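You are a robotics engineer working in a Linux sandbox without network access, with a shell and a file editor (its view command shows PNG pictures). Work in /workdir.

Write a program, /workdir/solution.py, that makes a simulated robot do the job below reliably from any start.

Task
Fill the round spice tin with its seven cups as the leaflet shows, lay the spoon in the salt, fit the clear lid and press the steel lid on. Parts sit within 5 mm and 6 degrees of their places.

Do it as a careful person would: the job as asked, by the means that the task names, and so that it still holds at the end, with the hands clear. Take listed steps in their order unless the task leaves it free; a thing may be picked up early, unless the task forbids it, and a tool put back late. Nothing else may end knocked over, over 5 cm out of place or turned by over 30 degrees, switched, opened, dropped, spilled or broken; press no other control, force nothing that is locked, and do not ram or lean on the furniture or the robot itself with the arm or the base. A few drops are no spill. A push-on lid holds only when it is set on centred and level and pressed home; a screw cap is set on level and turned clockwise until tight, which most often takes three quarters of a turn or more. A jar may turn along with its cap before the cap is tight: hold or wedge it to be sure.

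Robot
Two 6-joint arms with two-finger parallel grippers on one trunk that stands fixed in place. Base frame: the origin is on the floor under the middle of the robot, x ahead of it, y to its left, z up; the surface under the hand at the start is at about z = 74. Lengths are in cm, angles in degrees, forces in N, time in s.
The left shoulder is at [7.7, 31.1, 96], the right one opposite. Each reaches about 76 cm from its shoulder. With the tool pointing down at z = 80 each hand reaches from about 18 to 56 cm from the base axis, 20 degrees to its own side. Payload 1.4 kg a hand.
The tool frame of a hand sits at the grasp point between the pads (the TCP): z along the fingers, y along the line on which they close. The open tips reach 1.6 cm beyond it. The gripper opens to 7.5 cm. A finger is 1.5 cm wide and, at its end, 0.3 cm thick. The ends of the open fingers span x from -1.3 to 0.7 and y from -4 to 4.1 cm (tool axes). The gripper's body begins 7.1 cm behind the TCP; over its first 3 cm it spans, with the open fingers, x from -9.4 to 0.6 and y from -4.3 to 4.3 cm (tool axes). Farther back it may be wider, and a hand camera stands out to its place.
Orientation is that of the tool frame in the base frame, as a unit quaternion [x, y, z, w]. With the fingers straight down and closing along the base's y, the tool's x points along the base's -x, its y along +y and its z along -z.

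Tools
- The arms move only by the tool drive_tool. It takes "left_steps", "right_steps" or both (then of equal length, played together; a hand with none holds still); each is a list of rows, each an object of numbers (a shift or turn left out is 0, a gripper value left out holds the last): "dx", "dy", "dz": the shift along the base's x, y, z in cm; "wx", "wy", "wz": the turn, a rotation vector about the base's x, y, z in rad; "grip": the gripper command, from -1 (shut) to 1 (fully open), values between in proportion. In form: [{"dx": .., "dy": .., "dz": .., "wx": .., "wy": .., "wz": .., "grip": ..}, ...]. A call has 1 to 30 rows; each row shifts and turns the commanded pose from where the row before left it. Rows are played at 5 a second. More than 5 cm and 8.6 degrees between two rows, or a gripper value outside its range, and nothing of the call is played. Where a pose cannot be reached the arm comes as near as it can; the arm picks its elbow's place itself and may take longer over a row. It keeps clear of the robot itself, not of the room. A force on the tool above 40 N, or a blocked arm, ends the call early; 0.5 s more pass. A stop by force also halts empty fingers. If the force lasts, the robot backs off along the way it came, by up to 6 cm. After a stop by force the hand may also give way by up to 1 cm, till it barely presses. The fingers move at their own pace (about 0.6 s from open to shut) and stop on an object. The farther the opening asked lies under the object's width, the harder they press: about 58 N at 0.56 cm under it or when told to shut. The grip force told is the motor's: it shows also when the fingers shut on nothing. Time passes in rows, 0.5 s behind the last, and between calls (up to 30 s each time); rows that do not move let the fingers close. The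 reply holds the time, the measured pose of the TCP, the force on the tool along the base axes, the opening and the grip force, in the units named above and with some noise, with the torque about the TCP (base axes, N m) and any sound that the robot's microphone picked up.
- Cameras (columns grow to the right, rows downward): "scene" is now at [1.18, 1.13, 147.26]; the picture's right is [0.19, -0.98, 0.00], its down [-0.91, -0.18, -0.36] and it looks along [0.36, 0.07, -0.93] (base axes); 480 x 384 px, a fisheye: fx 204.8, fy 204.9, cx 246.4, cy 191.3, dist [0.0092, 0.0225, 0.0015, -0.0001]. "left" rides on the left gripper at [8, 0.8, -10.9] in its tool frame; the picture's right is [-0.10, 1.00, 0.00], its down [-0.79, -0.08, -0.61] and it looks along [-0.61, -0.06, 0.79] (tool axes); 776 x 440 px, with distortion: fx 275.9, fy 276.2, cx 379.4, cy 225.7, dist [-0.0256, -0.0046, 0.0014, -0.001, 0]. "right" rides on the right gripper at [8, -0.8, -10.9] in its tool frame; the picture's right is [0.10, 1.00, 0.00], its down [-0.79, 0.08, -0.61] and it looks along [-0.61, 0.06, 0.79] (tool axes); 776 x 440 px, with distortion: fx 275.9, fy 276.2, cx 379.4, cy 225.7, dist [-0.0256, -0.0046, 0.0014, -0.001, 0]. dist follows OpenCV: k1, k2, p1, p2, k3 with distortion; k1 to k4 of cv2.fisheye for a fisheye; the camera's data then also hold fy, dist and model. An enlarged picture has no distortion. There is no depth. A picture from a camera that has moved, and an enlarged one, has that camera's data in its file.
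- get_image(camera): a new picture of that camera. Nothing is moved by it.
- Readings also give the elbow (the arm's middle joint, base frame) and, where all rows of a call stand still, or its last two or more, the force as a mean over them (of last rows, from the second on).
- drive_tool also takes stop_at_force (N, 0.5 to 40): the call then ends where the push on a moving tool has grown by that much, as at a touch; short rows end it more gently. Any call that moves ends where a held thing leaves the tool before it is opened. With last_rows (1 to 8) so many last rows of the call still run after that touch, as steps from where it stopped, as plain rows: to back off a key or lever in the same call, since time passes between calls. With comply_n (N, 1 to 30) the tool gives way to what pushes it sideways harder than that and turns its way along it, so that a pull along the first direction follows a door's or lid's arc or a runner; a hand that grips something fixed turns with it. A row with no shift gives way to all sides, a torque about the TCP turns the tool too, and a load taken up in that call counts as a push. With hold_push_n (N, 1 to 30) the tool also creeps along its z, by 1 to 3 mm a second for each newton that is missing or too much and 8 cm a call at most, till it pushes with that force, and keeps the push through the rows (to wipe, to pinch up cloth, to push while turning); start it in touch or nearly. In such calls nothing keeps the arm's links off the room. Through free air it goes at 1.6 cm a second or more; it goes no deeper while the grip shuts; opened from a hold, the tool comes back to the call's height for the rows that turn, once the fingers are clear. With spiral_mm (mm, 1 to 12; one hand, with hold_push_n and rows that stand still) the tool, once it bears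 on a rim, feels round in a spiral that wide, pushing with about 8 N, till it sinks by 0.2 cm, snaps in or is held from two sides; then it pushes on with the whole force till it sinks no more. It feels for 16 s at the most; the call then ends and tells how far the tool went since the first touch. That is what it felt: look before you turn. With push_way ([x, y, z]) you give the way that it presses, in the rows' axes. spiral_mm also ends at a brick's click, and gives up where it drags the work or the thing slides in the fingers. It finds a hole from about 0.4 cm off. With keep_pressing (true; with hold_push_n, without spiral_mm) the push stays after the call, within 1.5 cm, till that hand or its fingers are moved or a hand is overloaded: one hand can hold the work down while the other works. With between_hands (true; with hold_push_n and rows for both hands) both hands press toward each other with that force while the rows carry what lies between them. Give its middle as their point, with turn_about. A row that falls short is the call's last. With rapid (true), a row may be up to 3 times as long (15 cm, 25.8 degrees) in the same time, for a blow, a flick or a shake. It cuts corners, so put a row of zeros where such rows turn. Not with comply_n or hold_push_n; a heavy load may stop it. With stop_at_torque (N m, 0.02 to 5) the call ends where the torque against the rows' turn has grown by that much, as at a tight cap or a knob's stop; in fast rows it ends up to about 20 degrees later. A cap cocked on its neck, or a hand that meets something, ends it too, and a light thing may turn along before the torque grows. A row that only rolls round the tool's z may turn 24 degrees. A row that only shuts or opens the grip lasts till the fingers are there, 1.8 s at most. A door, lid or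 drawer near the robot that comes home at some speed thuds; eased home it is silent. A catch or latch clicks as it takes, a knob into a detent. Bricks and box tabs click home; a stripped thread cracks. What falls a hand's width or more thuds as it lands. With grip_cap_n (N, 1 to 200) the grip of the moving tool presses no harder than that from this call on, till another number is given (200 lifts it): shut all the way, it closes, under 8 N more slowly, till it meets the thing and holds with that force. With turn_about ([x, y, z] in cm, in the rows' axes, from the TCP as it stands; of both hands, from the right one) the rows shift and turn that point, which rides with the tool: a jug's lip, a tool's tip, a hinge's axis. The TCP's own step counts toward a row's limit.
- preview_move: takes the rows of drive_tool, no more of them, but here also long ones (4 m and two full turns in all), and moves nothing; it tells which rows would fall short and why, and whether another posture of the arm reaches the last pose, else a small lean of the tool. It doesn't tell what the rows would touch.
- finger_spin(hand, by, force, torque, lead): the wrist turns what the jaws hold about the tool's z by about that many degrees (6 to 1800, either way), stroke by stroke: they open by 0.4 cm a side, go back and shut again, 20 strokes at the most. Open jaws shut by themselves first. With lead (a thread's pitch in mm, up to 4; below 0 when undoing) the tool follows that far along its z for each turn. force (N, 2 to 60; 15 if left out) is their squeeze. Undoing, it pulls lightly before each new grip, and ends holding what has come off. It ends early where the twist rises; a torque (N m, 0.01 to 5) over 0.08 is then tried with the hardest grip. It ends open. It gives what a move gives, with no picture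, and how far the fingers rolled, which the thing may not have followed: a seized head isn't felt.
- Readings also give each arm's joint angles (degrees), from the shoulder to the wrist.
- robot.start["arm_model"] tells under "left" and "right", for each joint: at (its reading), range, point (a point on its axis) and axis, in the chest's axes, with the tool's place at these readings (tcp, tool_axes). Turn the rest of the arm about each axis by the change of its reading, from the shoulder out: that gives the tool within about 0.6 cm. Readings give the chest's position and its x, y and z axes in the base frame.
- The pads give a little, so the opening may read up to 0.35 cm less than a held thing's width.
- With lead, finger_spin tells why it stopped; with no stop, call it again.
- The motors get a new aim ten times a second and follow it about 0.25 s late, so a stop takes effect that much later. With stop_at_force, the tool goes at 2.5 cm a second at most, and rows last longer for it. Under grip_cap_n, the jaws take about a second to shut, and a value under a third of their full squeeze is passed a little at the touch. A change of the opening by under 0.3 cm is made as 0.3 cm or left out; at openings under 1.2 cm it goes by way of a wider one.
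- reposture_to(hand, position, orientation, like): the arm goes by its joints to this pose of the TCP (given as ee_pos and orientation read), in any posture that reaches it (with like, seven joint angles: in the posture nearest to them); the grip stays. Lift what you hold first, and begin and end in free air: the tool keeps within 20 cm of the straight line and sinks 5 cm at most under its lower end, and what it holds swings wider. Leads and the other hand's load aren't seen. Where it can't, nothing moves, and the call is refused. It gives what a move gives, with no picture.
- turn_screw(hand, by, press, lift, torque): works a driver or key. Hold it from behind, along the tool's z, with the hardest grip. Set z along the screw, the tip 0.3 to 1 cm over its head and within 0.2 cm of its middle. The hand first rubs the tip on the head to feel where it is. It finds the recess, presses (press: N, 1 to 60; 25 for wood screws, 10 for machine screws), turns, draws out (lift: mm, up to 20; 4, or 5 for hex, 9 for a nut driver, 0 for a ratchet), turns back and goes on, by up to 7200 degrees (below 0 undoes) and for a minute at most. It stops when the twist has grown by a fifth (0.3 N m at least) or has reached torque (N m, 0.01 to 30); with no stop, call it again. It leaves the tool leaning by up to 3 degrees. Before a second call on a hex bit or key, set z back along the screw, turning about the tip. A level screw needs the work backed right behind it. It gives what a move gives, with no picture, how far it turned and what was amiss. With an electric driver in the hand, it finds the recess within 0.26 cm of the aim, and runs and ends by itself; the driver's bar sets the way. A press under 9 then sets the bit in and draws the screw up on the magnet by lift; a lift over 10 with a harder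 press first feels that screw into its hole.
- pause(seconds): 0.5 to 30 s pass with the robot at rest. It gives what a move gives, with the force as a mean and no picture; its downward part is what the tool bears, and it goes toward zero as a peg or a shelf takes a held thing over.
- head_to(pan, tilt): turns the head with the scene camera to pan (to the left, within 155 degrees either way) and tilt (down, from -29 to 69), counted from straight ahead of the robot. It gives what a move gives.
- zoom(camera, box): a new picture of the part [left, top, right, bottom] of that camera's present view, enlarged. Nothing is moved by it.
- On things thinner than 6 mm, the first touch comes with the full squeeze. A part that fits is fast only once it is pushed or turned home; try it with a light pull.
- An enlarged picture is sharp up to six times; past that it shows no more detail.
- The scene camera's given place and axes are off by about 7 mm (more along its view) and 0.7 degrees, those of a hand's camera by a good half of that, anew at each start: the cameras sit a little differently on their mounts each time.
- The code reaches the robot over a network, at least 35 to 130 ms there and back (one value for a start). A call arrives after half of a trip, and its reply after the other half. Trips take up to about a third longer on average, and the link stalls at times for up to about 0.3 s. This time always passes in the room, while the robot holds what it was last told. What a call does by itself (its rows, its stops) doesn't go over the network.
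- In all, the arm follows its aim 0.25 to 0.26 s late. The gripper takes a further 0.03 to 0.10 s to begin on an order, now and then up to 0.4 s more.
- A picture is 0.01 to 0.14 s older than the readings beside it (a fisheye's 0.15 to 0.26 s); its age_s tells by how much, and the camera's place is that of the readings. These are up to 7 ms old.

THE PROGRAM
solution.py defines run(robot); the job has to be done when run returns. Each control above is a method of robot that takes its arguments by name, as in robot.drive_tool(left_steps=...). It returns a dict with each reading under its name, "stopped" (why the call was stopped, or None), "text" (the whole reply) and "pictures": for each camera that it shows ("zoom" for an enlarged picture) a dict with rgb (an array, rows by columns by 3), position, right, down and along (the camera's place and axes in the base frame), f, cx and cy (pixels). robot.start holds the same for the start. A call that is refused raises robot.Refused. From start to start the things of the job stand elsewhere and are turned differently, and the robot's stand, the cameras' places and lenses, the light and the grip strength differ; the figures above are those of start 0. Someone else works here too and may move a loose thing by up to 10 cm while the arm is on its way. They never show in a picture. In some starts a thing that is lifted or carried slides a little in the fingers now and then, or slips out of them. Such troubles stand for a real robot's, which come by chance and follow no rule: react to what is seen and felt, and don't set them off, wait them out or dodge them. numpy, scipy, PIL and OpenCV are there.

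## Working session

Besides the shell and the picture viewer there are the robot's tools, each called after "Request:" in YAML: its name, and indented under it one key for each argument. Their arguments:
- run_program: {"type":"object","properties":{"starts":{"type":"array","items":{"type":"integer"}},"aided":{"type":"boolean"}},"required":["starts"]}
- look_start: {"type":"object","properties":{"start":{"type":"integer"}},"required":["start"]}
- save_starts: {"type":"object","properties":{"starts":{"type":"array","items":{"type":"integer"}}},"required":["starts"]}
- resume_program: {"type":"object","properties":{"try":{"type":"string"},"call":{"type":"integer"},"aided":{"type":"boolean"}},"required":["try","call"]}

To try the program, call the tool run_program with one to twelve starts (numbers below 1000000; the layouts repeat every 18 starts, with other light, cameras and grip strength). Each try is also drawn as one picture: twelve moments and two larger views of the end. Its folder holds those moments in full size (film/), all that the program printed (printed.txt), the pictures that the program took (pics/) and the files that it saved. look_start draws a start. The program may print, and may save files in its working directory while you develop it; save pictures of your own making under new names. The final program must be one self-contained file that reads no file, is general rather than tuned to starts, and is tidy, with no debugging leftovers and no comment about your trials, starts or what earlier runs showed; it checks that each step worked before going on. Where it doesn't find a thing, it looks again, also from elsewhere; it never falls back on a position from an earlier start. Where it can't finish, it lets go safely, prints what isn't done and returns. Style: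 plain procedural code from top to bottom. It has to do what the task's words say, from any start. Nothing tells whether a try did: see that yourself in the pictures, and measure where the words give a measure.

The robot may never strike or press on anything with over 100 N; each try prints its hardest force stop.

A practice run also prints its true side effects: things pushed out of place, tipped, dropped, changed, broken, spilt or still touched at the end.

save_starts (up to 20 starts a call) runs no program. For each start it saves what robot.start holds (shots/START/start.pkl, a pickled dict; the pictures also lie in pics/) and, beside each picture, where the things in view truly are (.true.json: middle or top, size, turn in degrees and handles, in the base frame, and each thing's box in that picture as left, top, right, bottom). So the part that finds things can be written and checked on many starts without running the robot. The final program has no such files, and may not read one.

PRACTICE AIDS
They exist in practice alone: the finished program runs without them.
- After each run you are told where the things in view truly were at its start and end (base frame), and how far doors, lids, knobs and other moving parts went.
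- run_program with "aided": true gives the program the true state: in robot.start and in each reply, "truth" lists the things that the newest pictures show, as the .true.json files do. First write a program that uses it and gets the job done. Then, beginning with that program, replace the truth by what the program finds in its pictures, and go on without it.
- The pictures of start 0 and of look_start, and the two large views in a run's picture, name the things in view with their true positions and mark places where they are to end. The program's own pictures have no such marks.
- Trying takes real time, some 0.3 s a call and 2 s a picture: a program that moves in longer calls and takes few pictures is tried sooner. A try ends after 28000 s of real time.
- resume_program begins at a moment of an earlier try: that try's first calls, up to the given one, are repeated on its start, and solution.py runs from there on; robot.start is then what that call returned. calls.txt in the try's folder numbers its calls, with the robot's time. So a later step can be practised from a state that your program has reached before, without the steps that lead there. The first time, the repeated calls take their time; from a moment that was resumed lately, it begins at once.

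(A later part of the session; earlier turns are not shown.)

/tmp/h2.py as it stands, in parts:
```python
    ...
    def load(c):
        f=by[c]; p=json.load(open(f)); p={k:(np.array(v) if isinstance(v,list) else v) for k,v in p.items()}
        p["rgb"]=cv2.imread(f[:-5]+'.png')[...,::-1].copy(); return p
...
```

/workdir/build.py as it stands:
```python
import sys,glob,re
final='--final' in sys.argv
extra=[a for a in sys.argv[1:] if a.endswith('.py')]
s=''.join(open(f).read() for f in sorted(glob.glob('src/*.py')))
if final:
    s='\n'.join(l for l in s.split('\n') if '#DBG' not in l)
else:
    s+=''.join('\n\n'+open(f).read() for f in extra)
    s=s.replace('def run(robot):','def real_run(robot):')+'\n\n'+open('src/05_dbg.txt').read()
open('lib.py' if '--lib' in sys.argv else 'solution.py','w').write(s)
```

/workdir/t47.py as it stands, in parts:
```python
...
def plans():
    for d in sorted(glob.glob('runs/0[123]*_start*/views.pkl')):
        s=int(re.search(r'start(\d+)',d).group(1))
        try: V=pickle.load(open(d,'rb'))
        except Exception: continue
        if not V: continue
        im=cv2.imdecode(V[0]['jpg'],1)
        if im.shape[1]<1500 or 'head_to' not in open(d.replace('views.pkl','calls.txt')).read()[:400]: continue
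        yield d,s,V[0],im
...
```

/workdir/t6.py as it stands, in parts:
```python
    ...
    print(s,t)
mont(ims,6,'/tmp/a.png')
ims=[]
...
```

Request:
run_program:
  starts: [90097,90098,90099,90100,90101,90103,90104,90105,90106,90107,90108,90109]

```text
start 90097: the program ran to its end; ended at 1273 s after 1050 calls; force stops 0; side effects: none; picture: runs/068_start90097/film.png
truly, at the start (base frame, cm): round spice tin middle [50.5, -23.7, 77.4], turned -90.0 degrees; salt cup middle [49.9, -0.6, 76.8], turned -90.0 degrees; turmeric cup middle [38.6, 10.6, 76.8], turned -172.0 degrees; chilli cup middle [70.3, 12.7, 76.0], turned -151.0 degrees; fennel cup middle [63.2, 1.5, 76.8], turned -180.0 degrees; mustard cup middle [38.2, 21.0, 76.8], turned -169.0 degrees; coriander cup middle [50.4, 12.9, 76.8], turned -56.0 degrees; cumin cup middle [58.9, 8.4, 76.8], turned -90.0 degrees; little spice spoon middle [43.1, -4.7, 75.2], turned -128.0 degrees; clear inner lid middle [41.9, -71.8, 75.5], turned 173.0 degrees; spice tin lid middle [53.1, -49.2, 76.1], turned 21.0 degrees
truly, at the end (base frame, cm): round spice tin middle [50.6, -23.7, 77.4], turned -90.0 degrees; salt cup middle [50.6, -23.7, 76.3], turned -115.0 degrees; turmeric cup middle [56.4, -23.8, 76.3], turned 128.0 degrees; fennel cup middle [47.7, -18.7, 76.3], turned 89.0 degrees; mustard cup middle [45.1, -23.7, 76.3], turned 109.0 degrees; coriander cup middle [47.7, -28.6, 76.3], turned 9.0 degrees; cumin cup middle [53.4, -28.6, 76.3], turned 116.0 degrees; little spice spoon middle [50.5, -23.8, 76.9], turned -91.0 degrees; spice tin lid middle [50.6, -23.7, 81.4], turned 51.0 degrees; grey drying mat middle [52.5, -56.7, 74.2], turned -92.0 degrees
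Done.

start 90098: the program ran to its end; ended at 1100 s after 905 calls; force stops 0; side effects: none; picture: runs/068_start90098/film.png
truly, at the start (base frame, cm): round spice tin middle [42.0, -10.3, 77.4], turned -91.0 degrees; salt cup middle [40.0, 12.5, 76.8], turned -90.0 degrees; turmeric cup middle [28.5, 21.2, 76.8], turned 93.0 degrees; chilli cup middle [58.6, 21.7, 76.0], turned -122.0 degrees; fennel cup middle [49.0, 12.5, 76.8], turned -90.0 degrees; mustard cup middle [37.6, 22.9, 76.8], turned 61.0 degrees; coriander cup middle [46.5, 30.6, 76.8], turned -142.0 degrees; cumin cup middle [49.0, 21.5, 76.8], turned -90.0 degrees; little spice spoon middle [30.2, 11.2, 75.2], turned -76.0 degrees; clear inner lid middle [30.6, -53.3, 75.5], turned 88.0 degrees; spice tin lid middle [45.9, -32.3, 76.1], turned 92.0 degrees; grey drying mat middle [41.4, -40.9, 74.2], turned -88.0 degrees; square beech board middle [40.0, 21.5, 74.4], turned -90.0 degrees
truly, at the end (base frame, cm): round spice tin middle [42.0, -10.3, 77.4], turned -91.0 degrees; salt cup middle [42.1, -10.3, 76.3], turned -115.0 degrees; turmeric cup middle [47.8, -10.3, 76.3], turned 171.0 degrees; fennel cup middle [39.1, -5.4, 76.3], turned -126.0 degrees; mustard cup middle [36.3, -10.4, 76.3], turned 79.0 degrees; cumin cup middle [44.9, -15.4, 76.3], turned -151.0 degrees; little spice spoon middle [42.2, -10.4, 76.9], turned -90.0 degrees; spice tin lid middle [42.0, -10.3, 81.4], turned 31.0 degrees; grey drying mat middle [41.4, -40.9, 74.2], turned -88.0 degrees
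Done.

start 90099: the program ran to its end; ended at 1562 s after 1173 calls; force stops 0; side effects: none; picture: runs/068_start90099/film.png
truly, at the start (base frame, cm): round spice tin middle [48.5, -7.0, 77.4], turned -90.0 degrees; salt cup middle [40.9, 6.8, 76.7], turned -108.0 degrees; turmeric cup middle [36.0, 21.5, 76.8], turned -90.0 degrees; chilli cup middle [54.2, 27.2, 76.8], turned -143.0 degrees; fennel cup middle [61.6, 14.1, 76.3], turned 88.0 degrees; mustard cup middle [33.2, 37.5, 76.4], turned -119.0 degrees; coriander cup middle [51.1, 37.5, 76.4], turned 55.0 degrees; cumin cup middle [64.9, 25.6, 76.0], turned -87.0 degrees; little spice spoon middle [31.0, 15.2, 74.9], turned 48.0 degrees; clear inner lid middle [40.9, -55.5, 75.5], turned -106.0 degrees; spice tin lid middle [43.2, -30.8, 76.1], turned -147.0 degrees; square beech board middle [45.0, 21.5, 74.4], turned -90.0 degrees; grey drying mat middle [45.0, -38.1, 74.2], turned -90.0 degrees
truly, at the end (base frame, cm): round spice tin middle [48.5, -7.0, 77.4], turned -90.0 degrees; salt cup middle [48.6, -6.8, 76.3], turned -164.0 degrees; turmeric cup middle [54.4, -7.0, 76.3], turned -168.0 degrees; chilli cup middle [51.5, -2.1, 76.3], turned -159.0 degrees; fennel cup middle [45.9, -2.0, 76.3], turned 129.0 degrees; mustard cup middle [42.9, -7.0, 76.3], turned 135.0 degrees; coriander cup middle [45.8, -12.0, 76.3], turned 11.0 degrees; cumin cup middle [51.4, -11.9, 76.3], turned -41.0 degrees; little spice spoon middle [48.7, -6.8, 76.9], turned -89.0 degrees; clear inner lid middle [48.5, -6.9, 79.3], turned -43.0 degrees; spice tin lid middle [48.5, -7.0, 81.4], turned -112.0 degrees; grey drying mat middle [45.0, -38.1, 74.2], turned -90.0 degrees
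A move was cut short: stopped in row 4 (right hand): the held thing left the tool; the commanded pose is now the measured one
A move was cut short: stopped in row 3 (right hand): the held thing left the tool; the commanded pose is now the measured one
A move was cut short: stopped in row 3 (right hand): the held thing left the tool; the commanded pose is now the measured one
Done.

start 90100: the program ran to its end; ended at 1232 s after 976 calls; force stops 0; side effects: none; picture: runs/068_start90100/film.png
truly, at the start (base frame, cm): round spice tin middle [35.4, -14.4, 77.4], turned -83.0 degrees; salt cup middle [32.6, 1.7, 76.6], turned -6.0 degrees; turmeric cup middle [23.1, 15.4, 76.8], turned 154.0 degrees; chilli cup middle [44.0, 25.5, 76.8], turned -90.0 degrees; fennel cup middle [44.0, 7.5, 76.8], turned -90.0 degrees; mustard cup middle [25.4, 29.8, 76.8], turned -132.0 degrees; coriander cup middle [34.1, 23.0, 76.8], turned 94.0 degrees; cumin cup middle [44.0, 16.5, 76.8], turned -90.0 degrees; little spice spoon middle [20.1, 3.9, 75.0], turned 152.0 degrees; clear inner lid middle [28.7, -58.4, 75.5], turned 85.0 degrees; spice tin lid middle [41.6, -40.2, 76.1], turned 82.0 degrees; square beech board middle [35.0, 16.5, 74.4], turned -90.0 degrees; spice tin leaflet middle [69.3, -15.4, 87.3], turned -96.0 degrees; grey drying mat middle [35.7, -47.9, 74.2], turned -98.0 degrees
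truly, at the end (base frame, cm): round spice tin middle [35.5, -14.4, 77.4], turned -83.0 degrees; salt cup middle [35.7, -14.4, 76.3], turned -107.0 degrees; turmeric cup middle [41.3, -14.5, 76.3], turned 0.0 degrees; chilli cup middle [38.6, -9.4, 76.3], turned -126.0 degrees; fennel cup middle [32.7, -9.5, 76.3], turned -120.0 degrees; mustard cup middle [29.9, -14.5, 76.3], turned -48.0 degrees; coriander cup middle [32.7, -19.5, 76.3], turned 123.0 degrees; cumin cup middle [38.4, -19.4, 76.3], turned -144.0 degrees; little spice spoon middle [35.5, -14.3, 76.9], turned -90.0 degrees; clear inner lid middle [35.6, -14.5, 79.3], turned 176.0 degrees; spice tin lid middle [35.5, -14.4, 81.4], turned 97.0 degrees; grey drying mat middle [35.7, -47.9, 74.2], turned -98.0 degrees
Done.

start 90101: the program ran to its end; ended at 1102 s after 890 calls; force stops 0; side effects: none; picture: runs/068_start90101/film.png
truly, at the start (base frame, cm): round spice tin middle [42.2, -7.8, 77.4], turned -90.0 degrees; salt cup middle [45.1, 13.9, 76.8], turned 178.0 degrees; turmeric cup middle [30.4, 37.0, 76.5], turned 118.0 degrees; chilli cup middle [55.4, 28.9, 76.5], turned 22.0 degrees; fennel cup middle [59.2, 17.0, 76.0], turned -157.0 degrees; mustard cup middle [44.2, 38.4, 76.0], turned 91.0 degrees; coriander cup middle [31.3, 20.5, 76.8], turned -26.0 degrees; cumin cup middle [49.0, 21.5, 76.8], turned -90.0 degrees; little spice spoon middle [32.8, 11.5, 75.2], turned -128.0 degrees; clear inner lid middle [41.3, -52.6, 75.5], turned 168.0 degrees; spice tin lid middle [46.3, -30.6, 76.1], turned 93.0 degrees; square beech board middle [40.0, 21.5, 74.4], turned -90.0 degrees; grey drying mat middle [42.0, -39.3, 74.2], turned -87.0 degrees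; spice tin leaflet middle [71.9, -12.4, 87.3], turned -94.0 degrees
truly, at the end (base frame, cm): round spice tin middle [42.2, -7.8, 77.4], turned -90.0 degrees; salt cup middle [42.2, -7.7, 76.3], turned 152.0 degrees; turmeric cup middle [47.9, -7.9, 76.3], turned 21.0 degrees; chilli cup middle [45.2, -2.8, 76.3], turned 51.0 degrees; fennel cup middle [39.3, -2.9, 76.3], turned 142.0 degrees; mustard cup middle [36.5, -7.7, 76.3], turned 80.0 degrees; coriander cup middle [39.4, -12.7, 76.3], turned 132.0 degrees; cumin cup middle [45.1, -12.7, 76.3], turned -156.0 degrees; little spice spoon middle [42.2, -7.8, 76.9], turned -90.0 degrees; clear inner lid middle [42.1, -7.7, 79.3], turned -78.0 degrees; spice tin lid middle [42.2, -7.8, 81.4], turned 29.0 degrees; grey drying mat middle [42.0, -39.3, 74.2], turned -87.0 degrees
A move was cut short: stopped in row 3 (left hand): the held thing left the tool; the commanded pose is now the measured one
Done.

start 90103: the program ran to its end; ended at 1417 s after 1060 calls; force stops 0; side effects: none; picture: runs/068_start90103/film.png
truly, at the start (base frame, cm): round spice tin middle [53.5, -12.0, 77.4], turned -90.0 degrees; salt cup middle [57.2, 10.1, 76.8], turned -67.0 degrees; turmeric cup middle [45.0, 15.7, 76.8], turned -109.0 degrees; chilli cup middle [58.7, 21.1, 76.8], turned 94.0 degrees; fennel cup middle [66.6, 14.3, 76.3], turned -4.0 degrees; mustard cup middle [38.7, 24.7, 76.8], turned 64.0 degrees; coriander cup middle [49.5, 32.7, 76.4], turned 10.0 degrees; cumin cup middle [69.8, 24.5, 76.0], turned -133.0 degrees; little spice spoon middle [41.0, 2.3, 74.8], turned 41.0 degrees; clear inner lid middle [41.5, -59.7, 75.5], turned -74.0 degrees; spice tin lid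 middle [54.0, -32.4, 76.1], turned -91.0 degrees; square beech board middle [50.0, 16.5, 74.4], turned -90.0 degrees; grey drying mat middle [52.2, -43.2, 74.2], turned -92.0 degrees
truly, at the end (base frame, cm): round spice tin middle [53.5, -12.0, 77.4], turned -90.0 degrees; salt cup middle [53.7, -12.0, 76.3], turned -82.0 degrees; turmeric cup middle [59.4, -11.9, 76.3], turned 180.0 degrees; chilli cup middle [56.5, -7.1, 76.3], turned 81.0 degrees; fennel cup middle [50.8, -6.9, 76.3], turned 47.0 degrees; mustard cup middle [47.9, -12.0, 76.3], turned -9.0 degrees; coriander cup middle [50.8, -16.9, 76.3], turned -17.0 degrees; cumin cup middle [56.5, -17.0, 76.3], turned 98.0 degrees; little spice spoon middle [53.8, -12.0, 76.9], turned -89.0 degrees; spice tin lid middle [53.5, -12.0, 81.4], turned -66.0 degrees; grey drying mat middle [52.2, -43.2, 74.2], turned -92.0 degrees
Done.

start 90104: the program ran to its end; ended at 1192 s after 911 calls; force stops 0; side effects: none; picture: runs/068_start90104/film.png
truly, at the start (base frame, cm): round spice tin middle [48.5, -12.0, 77.4], turned -90.0 degrees; salt cup middle [45.0, 7.5, 76.8], turned -90.0 degrees; turmeric cup middle [44.0, 14.9, 76.8], turned -15.0 degrees; chilli cup middle [64.4, 12.3, 76.0], turned 76.0 degrees; fennel cup middle [54.0, 7.5, 76.8], turned -90.0 degrees; mustard cup middle [38.4, 31.2, 76.7], turned 94.0 degrees; coriander cup middle [48.0, 27.4, 76.8], turned -22.0 degrees; cumin cup middle [61.2, 26.1, 76.4], turned -12.0 degrees; little spice spoon middle [34.7, 0.2, 74.4], turned -91.0 degrees; clear inner lid middle [38.6, -61.5, 75.5], turned -74.0 degrees; spice tin lid middle [36.8, -36.4, 76.1], turned 37.0 degrees; square beech board middle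 [45.0, 16.5, 74.4], turned -90.0 degrees; grey drying mat middle [46.9, -44.2, 74.2], turned -90.0 degrees
truly, at the end (base frame, cm): round spice tin middle [48.5, -12.0, 77.4], turned -90.0 degrees; salt cup middle [48.5, -12.0, 76.3], turned -119.0 degrees; turmeric cup middle [54.3, -12.1, 76.3], turned -84.0 degrees; fennel cup middle [45.9, -7.0, 76.3], turned -31.0 degrees; mustard cup middle [42.9, -12.0, 76.3], turned -12.0 degrees; coriander cup middle [45.7, -16.8, 76.3], turned -50.0 degrees; little spice spoon middle [48.5, -12.1, 76.9], turned -90.0 degrees; spice tin lid middle [48.5, -12.0, 81.4], turned 72.0 degrees; grey drying mat middle [46.9, -44.2, 74.2], turned -90.0 degrees
Done.

start 90105: the program ran to its end; ended at 1384 s after 1049 calls; force stops 0; side effects: none; picture: runs/068_start90105/film.png
truly, at the start (base frame, cm): round spice tin middle [50.5, -8.3, 77.4], turned -94.0 degrees; salt cup middle [46.1, 10.5, 76.8], turned 111.0 degrees; turmeric cup middle [44.2, 24.3, 76.8], turned -60.0 degrees; chilli cup middle [59.0, 30.5, 76.8], turned -90.0 degrees; fennel cup middle [59.0, 12.5, 76.8], turned -90.0 degrees; mustard cup middle [38.3, 33.8, 76.8], turned 51.0 degrees; coriander cup middle [50.6, 34.2, 76.8], turned 77.0 degrees; cumin cup middle [67.2, 21.3, 76.0], turned 179.0 degrees; little spice spoon middle [35.6, 11.6, 74.8], turned -64.0 degrees; clear inner lid middle [50.3, -55.6, 75.5], turned -148.0 degrees; spice tin lid middle [56.3, -30.8, 76.1], turned 88.0 degrees; grey drying mat middle [51.2, -39.2, 74.2], turned -92.0 degrees; square beech board middle [50.0, 21.5, 74.4], turned -90.0 degrees
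truly, at the end (base frame, cm): round spice tin middle [50.5, -8.2, 77.4], turned -94.0 degrees; salt cup middle [50.7, -8.3, 76.3], turned 96.0 degrees; turmeric cup middle [56.3, -8.2, 76.3], turned -102.0 degrees; chilli cup middle [53.4, -3.3, 76.3], turned -108.0 degrees; mustard cup middle [44.9, -8.0, 76.3], turned 44.0 degrees; coriander cup middle [47.7, -13.1, 76.3], turned 111.0 degrees; little spice spoon middle [50.7, -8.2, 76.9], turned -91.0 degrees; clear inner lid middle [50.4, -8.3, 79.3], turned -145.0 degrees; spice tin lid middle [50.5, -8.2, 81.4], turned 113.0 degrees
Done.

start 90106: the program ran to its end; ended at 1047 s after 827 calls; force stops 0; side effects: none; picture: runs/068_start90106/film.png
truly, at the start (base frame, cm): round spice tin middle [43.5, -2.0, 77.4], turned -90.0 degrees; salt cup middle [40.0, 17.5, 76.8], turned -90.0 degrees; turmeric cup middle [31.0, 26.5, 76.8], turned -90.0 degrees; chilli cup middle [58.2, 33.4, 76.0], turned -98.0 degrees; fennel cup middle [49.0, 17.5, 76.8], turned -90.0 degrees; mustard cup middle [52.0, 42.1, 76.5], turned 122.0 degrees; coriander cup middle [41.5, 25.6, 76.8], turned 87.0 degrees; cumin cup middle [56.7, 24.4, 76.0], turned -158.0 degrees; little spice spoon middle [34.1, 14.2, 75.2], turned 75.0 degrees; clear inner lid middle [34.2, -47.6, 75.5], turned 66.0 degrees; spice tin lid middle [44.5, -24.3, 76.1], turned 88.0 degrees; square beech board middle [40.0, 26.5, 74.4], turned -90.0 degrees; grey drying mat middle [39.4, -32.6, 74.2], turned -92.0 degrees
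truly, at the end (base frame, cm): round spice tin middle [43.5, -2.0, 77.4], turned -90.0 degrees; salt cup middle [43.6, -2.1, 76.3], turned -124.0 degrees; turmeric cup middle [49.4, -2.0, 76.3], turned -161.0 degrees; chilli cup middle [46.4, 2.9, 76.3], turned -60.0 degrees; fennel cup middle [40.5, 2.7, 76.3], turned -134.0 degrees; mustard cup middle [37.8, -2.1, 76.3], turned 18.0 degrees; coriander cup middle [40.9, -7.2, 76.3], turned -34.0 degrees; little spice spoon middle [43.5, -2.1, 76.9], turned -90.0 degrees; spice tin lid middle [43.5, -2.0, 81.4], turned 138.0 degrees; grey drying mat middle [39.4, -32.6, 74.2], turned -92.0 degrees; square beech board middle [40.0, 26.5, 74.4], turned -90.0 degrees
Done.

start 90107: the program ran to its end; ended at 1233 s after 918 calls; force stops 0; side effects: none; picture: runs/068_start90107/film.png
truly, at the start (base frame, cm): round spice tin middle [48.5, -17.0, 77.4], turned -90.0 degrees; salt cup middle [45.1, 5.3, 76.8], turned -92.0 degrees; turmeric cup middle [36.0, 19.9, 76.8], turned -125.0 degrees; chilli cup middle [62.3, 12.6, 76.0], turned -126.0 degrees; fennel cup middle [54.1, 5.1, 76.8], turned -92.0 degrees; mustard cup middle [38.8, 28.2, 76.8], turned -53.0 degrees; coriander cup middle [46.2, 15.5, 76.8], turned -70.0 degrees; cumin cup middle [54.3, 14.1, 76.8], turned -92.0 degrees; little spice spoon middle [31.3, 2.4, 75.2], turned -124.0 degrees; clear inner lid middle [43.5, -64.2, 75.5], turned 134.0 degrees; spice tin lid middle [46.0, -37.8, 76.1], turned 175.0 degrees; square beech board middle [45.3, 14.3, 74.4], turned -92.0 degrees
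truly, at the end (base frame, cm): round spice tin middle [48.5, -17.0, 77.4], turned -90.0 degrees; salt cup middle [48.6, -16.9, 76.3], turned -117.0 degrees; turmeric cup middle [54.3, -16.9, 76.3], turned 161.0 degrees; fennel cup middle [45.7, -11.9, 76.3], turned -26.0 degrees; mustard cup middle [42.9, -17.0, 76.3], turned -145.0 degrees; coriander cup middle [45.6, -21.9, 76.3], turned -71.0 degrees; cumin cup middle [51.4, -21.9, 76.3], turned 70.0 degrees; little spice spoon middle [48.6, -16.9, 76.9], turned -90.0 degrees; spice tin lid middle [48.5, -17.0, 81.4], turned -155.0 degrees; grey drying mat middle [47.7, -46.8, 74.2], turned -88.0 degrees
A move was cut short: stopped in row 6 (left hand): the held thing left the tool; the commanded pose is now the measured one
Done.

start 90108: the program ran to its end; ended at 1281 s after 1000 calls; force stops 0; side effects: none; picture: runs/068_start90108/film.png
truly, at the start (base frame, cm): round spice tin middle [43.5, -12.0, 77.4], turned -90.0 degrees; salt cup middle [27.2, 22.9, 76.8], turned -97.0 degrees; turmeric cup middle [37.8, 16.3, 76.8], turned 177.0 degrees; chilli cup middle [59.4, 26.2, 76.0], turned -12.0 degrees; fennel cup middle [49.0, 7.5, 76.8], turned -90.0 degrees; mustard cup middle [27.6, 31.8, 76.5], turned 11.0 degrees; coriander cup middle [49.8, 27.8, 76.8], turned -106.0 degrees; cumin cup middle [51.0, 17.7, 76.8], turned 158.0 degrees; little spice spoon middle [27.7, 3.9, 75.2], turned 149.0 degrees; clear inner lid middle [34.7, -56.6, 75.5], turned 24.0 degrees; spice tin lid middle [46.3, -33.1, 76.1], turned 89.0 degrees; grey drying mat middle [41.5, -41.5, 74.2], turned -91.0 degrees; square beech board middle [40.0, 16.5, 74.4], turned -90.0 degrees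; spice tin leaflet middle [72.5, -15.3, 87.3], turned -88.0 degrees
truly, at the end (base frame, cm): round spice tin middle [43.5, -12.0, 77.4], turned -90.0 degrees; salt cup middle [43.5, -11.9, 76.3], turned -52.0 degrees; turmeric cup middle [49.3, -12.0, 76.3], turned 107.0 degrees; fennel cup middle [40.7, -6.9, 76.3], turned -10.0 degrees; mustard cup middle [38.0, -12.1, 76.3], turned -67.0 degrees; cumin cup middle [46.5, -17.0, 76.3], turned -71.0 degrees; little spice spoon middle [43.5, -11.9, 76.9], turned -89.0 degrees; spice tin lid middle [43.5, -12.0, 81.4], turned 45.0 degrees; grey drying mat middle [41.5, -41.5, 74.2], turned -91.0 degrees
Done.

start 90109: the program ran to its end; ended at 1443 s after 1074 calls; force stops 0; side effects: none; picture: runs/068_start90109/film.png
truly, at the start (base frame, cm): round spice tin middle [49.1, -12.8, 77.4], turned -84.0 degrees; salt cup middle [34.3, 18.3, 76.5], turned -48.0 degrees; turmeric cup middle [47.7, 31.9, 76.5], turned 2.0 degrees; chilli cup middle [66.3, 16.6, 76.4], turned -93.0 degrees; fennel cup middle [59.0, 7.5, 76.8], turned -90.0 degrees; mustard cup middle [57.6, 28.3, 76.8], turned -31.0 degrees; coriander cup middle [50.7, 19.7, 76.8], turned 88.0 degrees; cumin cup middle [59.0, 16.5, 76.8], turned -90.0 degrees; little spice spoon middle [40.2, 5.7, 75.2], turned -105.0 degrees; clear inner lid middle [47.0, -58.9, 75.5], turned -140.0 degrees; spice tin lid middle [53.7, -33.9, 76.1], turned -179.0 degrees; square beech board middle [50.0, 16.5, 74.4], turned -90.0 degrees
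truly, at the end (base frame, cm): round spice tin middle [49.1, -12.8, 77.4], turned -84.0 degrees; salt cup middle [49.2, -12.7, 76.3], turned -87.0 degrees; turmeric cup middle [54.8, -12.8, 76.3], turned -72.0 degrees; fennel cup middle [46.3, -7.7, 76.3], turned -166.0 degrees; coriander cup middle [46.2, -17.6, 76.3], turned -20.0 degrees; cumin cup middle [51.8, -17.9, 76.3], turned 151.0 degrees; little spice spoon middle [49.4, -12.8, 76.9], turned -88.0 degrees; spice tin lid middle [49.1, -12.8, 81.4], turned -164.0 degrees; grey drying mat middle [52.9, -44.2, 74.2], turned -92.0 degrees
Done.
```

```bash
cd /workdir; grep -H "STOPPED\|FALLBACK\|TIN AGAIN\|SURVEY FAILED\|Traceback\|HELD UP\|SLACKEN" runs/068*/log.txt | cut -c6-200; for d in runs/068*; do echo $d $(grep -c "====" $d/log.txt) $(tail -1 $d/printed.txt); done
```

```text
068_start90097/log.txt:1085.6 v173 SLACKEN [ 0.    0.12  0.08  0.01 -0.    0.  ] followed [ 0.04  0.37  0.08  0.01 -0.01 -0.  ]
068_start90097/log.txt:1234.9 v198 HELD UP 1.14
068_start90098/log.txt: 241.7 v46  SLACKEN [-0.21 -0.04 -0.31 -0.    0.01 -0.  ] followed [-0.22 -0.07  0.    0.    0.01 -0.  ]
068_start90099/log.txt: 607.4 v100 STOPPED stopped in row 4 (right hand): the held thing left the tool; the commanded pose is now the measured one [-1.2, -0.3, -1.5] [33.92 -9.12 87.63] 
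068_start90099/log.txt: 799.8 v127 STOPPED stopped in row 3 (right hand): the held thing left the tool; the commanded pose is now the measured one [-3.5, -2.3, 0.8] [31.35 -9.83 81.03] 
068_start90099/log.txt:1064.3 v159 STOPPED stopped in row 3 (right hand): the held thing left the tool; the commanded pose is now the measured one [0.4, -0.9, -0.8] [31.47 -5.74 81.51] 
068_start90100/log.txt:1201.9 v198 HELD UP 0.63
068_start90101/log.txt: 324.7 v51  STOPPED stopped in row 3 (left hand): the held thing left the tool; the commanded pose is now the measured one [-4.6, -0.4, 1.1] [60.03 25.39 81.84] 
068_start90107/log.txt: 613.5 v97  STOPPED stopped in row 6 (left hand): the held thing left the tool; the commanded pose is now the measured one [-1.5, 1.0, -0.1] [45.07  3.74 88.07] 
068_start90108/log.txt: 283.0 v58  SLACKEN [ 1.27  0.65  0.97  0.03 -0.05 -0.01] followed [ 0.39  0.38 -0.01  0.01 -0.01  0.  ]
068_start90108/log.txt:1241.4 v199 HELD UP 1.66
068_start90109/log.txt: 319.1 v56  SLACKEN [ 0.22  0.08 -0.    0.   -0.01  0.  ] followed [-0.35 -0.02 -0.02  0.    0.   -0.  ]
runs/068_start90097 16 Done.
runs/068_start90098 12 Done.
runs/068_start90099 20 Done.
runs/068_start90100 14 Done.
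runs/068_start90101 14 Done.
runs/068_start90103 16 Done.
runs/068_start90104 14 Done.
runs/068_start90105 17 Done.
runs/068_start90106 12 Done.
runs/068_start90107 15 Done.
runs/068_start90108 15 Done.
runs/068_start90109 17 Done.
```

Request:
look_start:
  start: 90100

```text
time: 0.0
left_ee_pos: [25.91, 8.44, 102.31]
left_orientation: [0.001, 1.0, 0.005, -0.002]
left_ft_force: [-1.0, 0.3, -0.8]
left_torque: [0.01, -0.01, 0.0]
left_finger_gap: 7.51
left_gripper_force: 0.1
left_joint angles: [41.8, 13.0, 0.0, 80.2, 87.3, 90.3, 41.7]
left_elbow: [11.9, 24.7, 121.7]
right_ee_pos: [30.45, -13.43, 97.08]
right_orientation: [-0.005, 1.0, 0.002, -0.003]
right_ft_force: [0.1, 0.6, -0.4]
right_torque: [-0.01, 0.0, 0.03]
right_finger_gap: 7.51
right_gripper_force: 0.0
right_joint angles: [29.8, 13.4, 0.0, 91.7, 75.0, 89.7, 29.2]
right_elbow: [12.99, -26.01, 121.71]
chest position: [-0.0, 0.02, 96.02]
chest axes: [[1.0, 0.0004, 0.0], [-0.0004, 1.0, 0.0], [0.0, 0.0, 1.0]]
head pan, tilt: [-31.4, 53.5]
pictures: runs/069_start90100/pics/000_scene.png, runs/069_start90100/pics/000_right.png, runs/069_start90100/pics/000_left.png
```

View /workdir/runs/068_start90100/film.png

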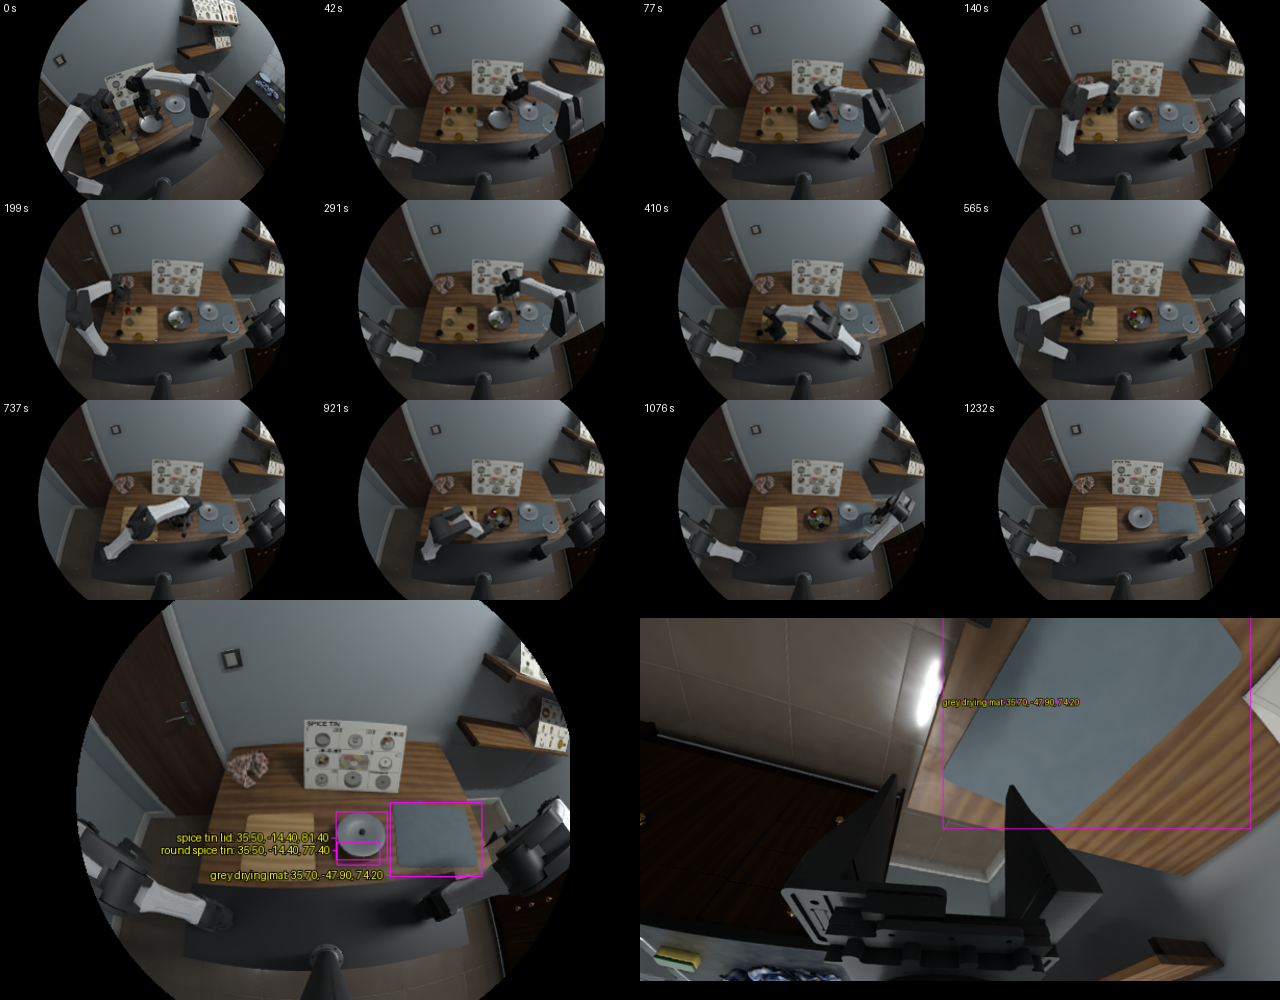

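View /workdir/runs/069_start90100/pics/000_right.png

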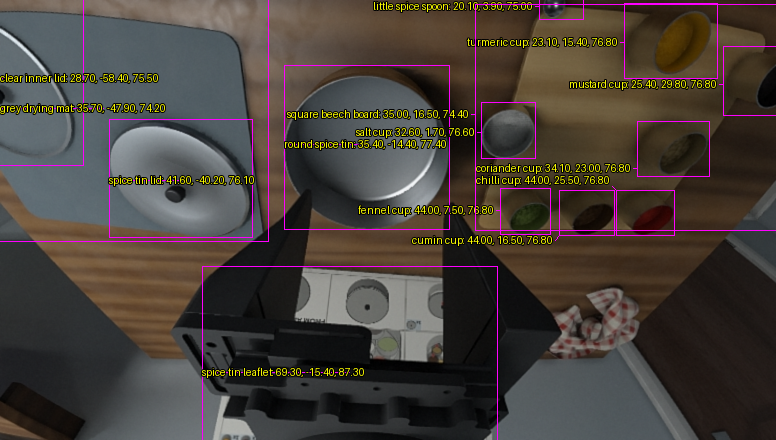

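```bash
cd /workdir && ls runs/069_start90100/pics; ls shots | head -30; ls shots/0/pics 2>/dev/null; python3 - <<'E'
import json,glob
f=sorted(glob.glob('/workdir/shots/*/pics/*scene*.true.json'))[0]
print(f); d=json.load(open(f))
print(json.dumps(d)[:1500])
E
```

```text
000_left.json
000_left.png
000_right.json
000_right.png
000_scene.json
000_scene.png
0
1
10
1008
1011
1026
1029
1044
1047
1062
1065
1080
1083
1098
11
1101
1116
1119
1134
1137
1152
1155
1170
12
13
14
15
16
17
2
000_left.json
000_left.png
000_left.true.json
000_right.json
000_right.png
000_right.true.json
000_scene.json
000_scene.png
000_scene.true.json
/workdir/shots/0/pics/000_scene.true.json
{"time_s": 0.0, "things": [{"name": "round spice tin", "centre": [43.5, -12.0, 77.4], "size": [17.8, 17.8, 6.8], "yaw": -90.0, "tilt": 0, "foot_top_z": [74.0, 80.8], "box": [276, 136, 324, 184]}, {"name": "salt cup", "centre": [27.2, 22.9, 76.8], "size": [5.4, 5.4, 4.0], "yaw": -97.0, "tilt": 0, "foot_top_z": [74.8, 78.8], "box": [196, 174, 211, 191]}, {"name": "turmeric cup", "centre": [37.8, 16.3, 76.8], "size": [5.4, 5.4, 4.0], "yaw": 177.0, "tilt": 0, "foot_top_z": [74.8, 78.8], "box": [220, 152, 234, 169]}, {"name": "chilli cup", "centre": [59.4, 26.2, 76.0], "size": [5.4, 5.4, 4.0], "yaw": -12.0, "tilt": 0, "foot_top_z": [74.0, 78.0], "box": [210, 111, 223, 125]}, {"name": "fennel cup", "centre": [49.0, 7.5, 76.8], "size": [5.4, 5.4, 4.0], "yaw": -90.0, "tilt": 0, "foot_top_z": [74.8, 78.8], "box": [248, 134, 261, 149]}, {"name": "mustard cup", "centre": [27.6, 31.8, 76.5], "size": [5.4, 5.4, 4.0], "yaw": 11.0, "tilt": 15, "foot_top_z": [73.8, 79.3], "box": [174, 170, 190, 187]}, {"name": "coriander cup", "centre": [49.8, 27.8, 76.8], "size": [5.4, 5.4, 4.0], "yaw": -106.0, "tilt": 0, "foot_top_z": [74.8, 78.8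], "box": [200, 125, 214, 140]}, {"name": "cumin cup", "centre": [51.0, 17.7, 76.8], "size": [5.4, 5.4, 4.0], "yaw": 158.0, "tilt": 0, "foot_top_z": [74.8, 78.8], "box": [223, 126, 237, 142]}, {"name": "little spice spoon", "centre": [27.7, 3.9, 75.2], "size": [4.4, 2.1, 0.9], "yaw": 149.0, "tilt": 0, "foot_top_z": [74.8, 75.7]}, {"name": "clear inner lid", "centre
```

```bash
cd /workdir && python3 - <<'E'
import pickle,glob,cv2,numpy as np
seen={}
for d in sorted(glob.glob('runs/06[58]_*')):
    lay=(int(d.split('start')[1])-90000)%18
    if lay in seen: continue
    V=pickle.load(open(d+'/views.pkl','rb'))
    im=cv2.imdecode(V[0]['jpg'],1)[...,::-1]
    g=cv2.cvtColor(im,cv2.COLOR_BGR2HSV)
    top=g[:300]
    m=((top[...,1]<60)&(top[...,2]>np.percentile(top[...,2],75))).astype(np.uint8)
    m=cv2.morphologyEx(m,cv2.MORPH_CLOSE,np.ones((25,25),np.uint8))
    n,l,st,c=cv2.connectedComponentsWithStats(m)
    k=1+np.argmax(st[1:,4]); x=int(c[k][0])
    crop=im[0:260,max(x-130,0):max(x-130,0)+260].astype(np.float32)
    crop=np.uint8(np.clip(crop*235/np.percentile(crop,90,axis=(0,1)),0,255))
    crop=cv2.copyMakeBorder(crop,0,260-crop.shape[0],0,260-crop.shape[1],0)
    cv2.putText(crop,str(lay),(4,250),0,0.8,(0,0,255),2)
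    seen[lay]=crop
print(sorted(seen))
ims=[seen[k] for k in sorted(seen)]
while len(ims)%6: ims.append(ims[0]*0)
cv2.imwrite('/tmp/a.png',np.vstack([np.hstack(ims[i:i+6]) for i in range(0,len(ims),6)]))
E
```

```text
[0, 1, 2, 3, 4, 5, 6, 7, 8, 9, 10, 11, 12, 13, 14, 15, 16, 17]
```

View /tmp/a.png

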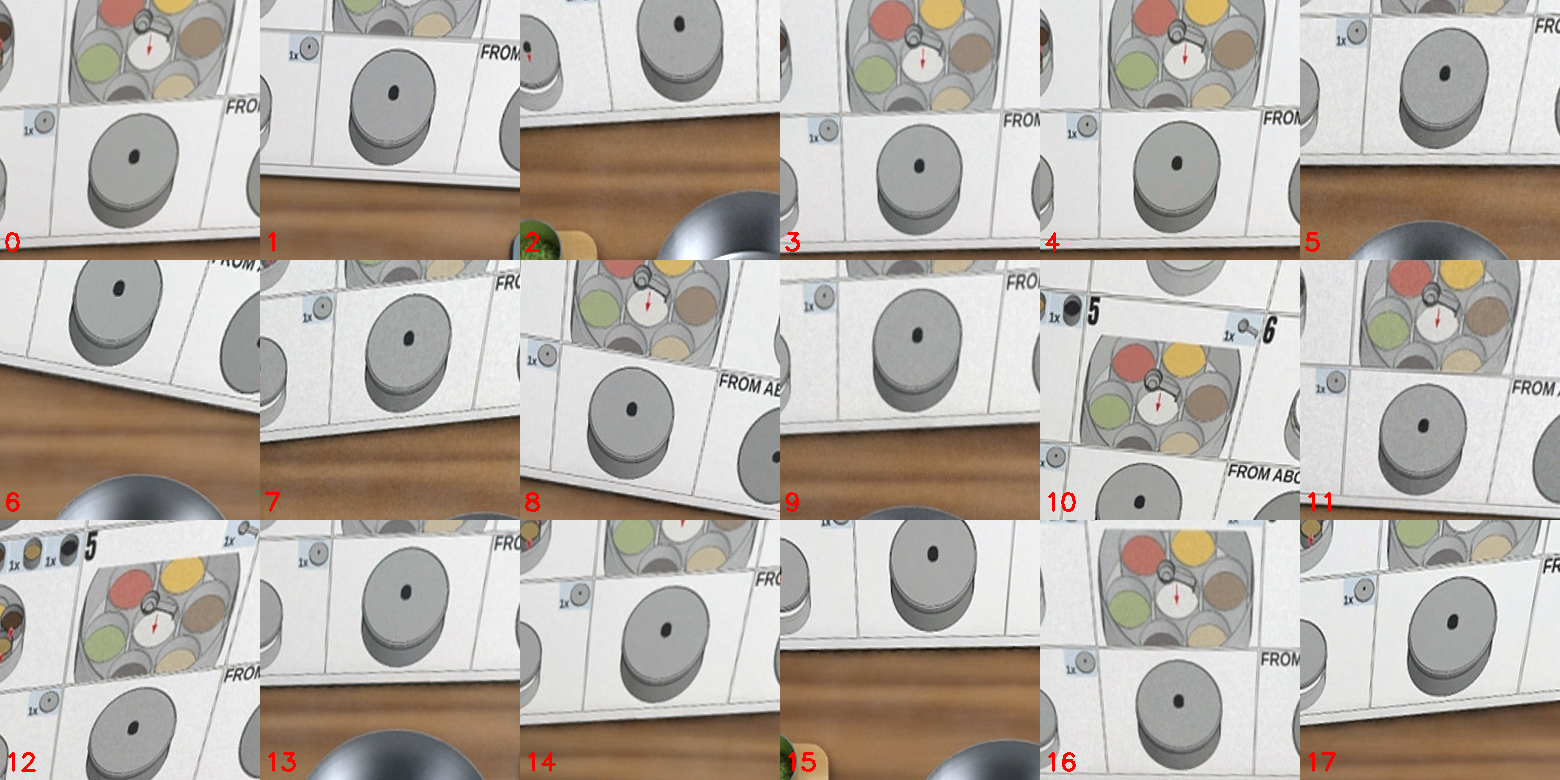

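```bash
cd /workdir && ls runs/068_start90103/pics | head -8; python3 - <<'E'
import glob,cv2,numpy as np,json
out=[]
for lay in (1,2,5,6,7,9,13,15,17,10):
    d=[d for d in sorted(glob.glob('runs/06[58]_*')) if (int(d.split('start')[1])-90000)%18==lay][0]
    f=sorted(glob.glob(d+'/film/*'))
    im=cv2.imread([x for x in f if 'scene' in x or True][11])
    h,w=im.shape[:2]
    g=cv2.cvtColor(im,cv2.COLOR_BGR2HSV).astype(int)
    roi=np.zeros((h,w),bool); roi[int(.18*h):int(.55*h),int(.35*w):int(.78*w)]=1
    m=(roi&(g[...,2]>np.percentile(g[...,2][roi],80))&(g[...,1]<60)).astype(np.uint8)
    m=cv2.morphologyEx(m,cv2.MORPH_CLOSE,np.ones((5,5),np.uint8))
    n,l,st,c=cv2.connectedComponentsWithStats(m); k=1+np.argmax(st[1:,4])
    x,y=st[k,0]+st[k,2]//2,st[k,1]+st[k,3]//2; r=int(w*0.055)
    crop=im[y-r:y+r,x-r:x+r].astype(np.float32)
    crop=np.uint8(np.clip(crop*235/np.percentile(crop,90,axis=(0,1)),0,255))
    crop=cv2.resize(crop,(240,240),interpolation=cv2.INTER_CUBIC); cv2.putText(crop,str(lay),(4,230),0,0.8,(0,0,255),2); out.append(crop)
cv2.imwrite('/tmp/a.png',np.vstack([np.hstack(out[:5]),np.hstack(out[5:])]))
E
```

```text
000_left.json
000_left.png
000_right.json
000_right.png
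000_scene.json
000_scene.png
012_scene.json
012_scene.png
```

View /tmp/a.png

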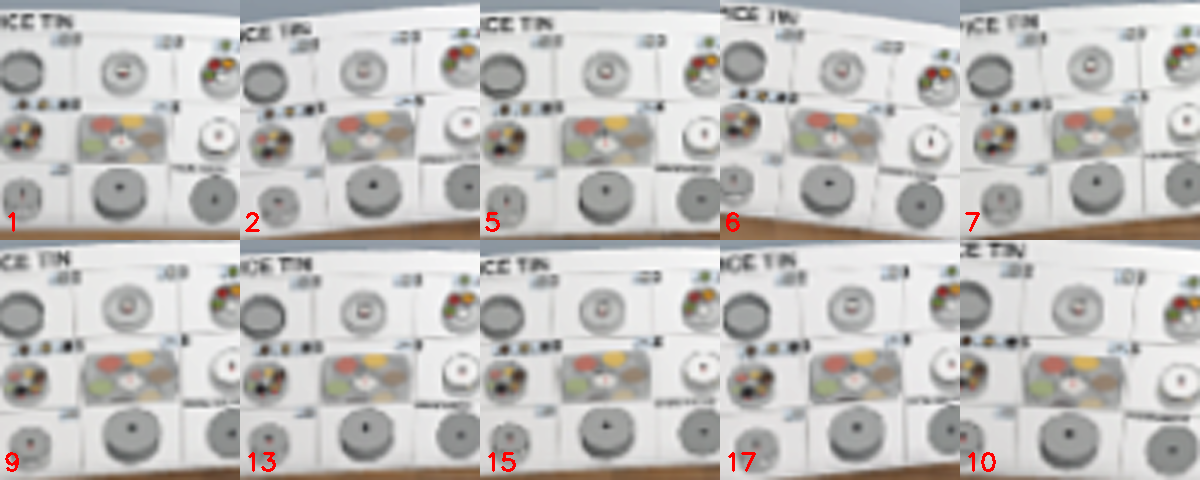

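```bash
cd /workdir && python3 build.py --final && awk 'length>120{print FILENAME": "FNR}' solution.py; grep -n -i "dbg\|truth\|trial\|keep(" solution.py; python3 -c "import solution" && cp solution.py old/final_v5.py && wc -l solution.py && python3 build.py
```

```text
1723 solution.py
```

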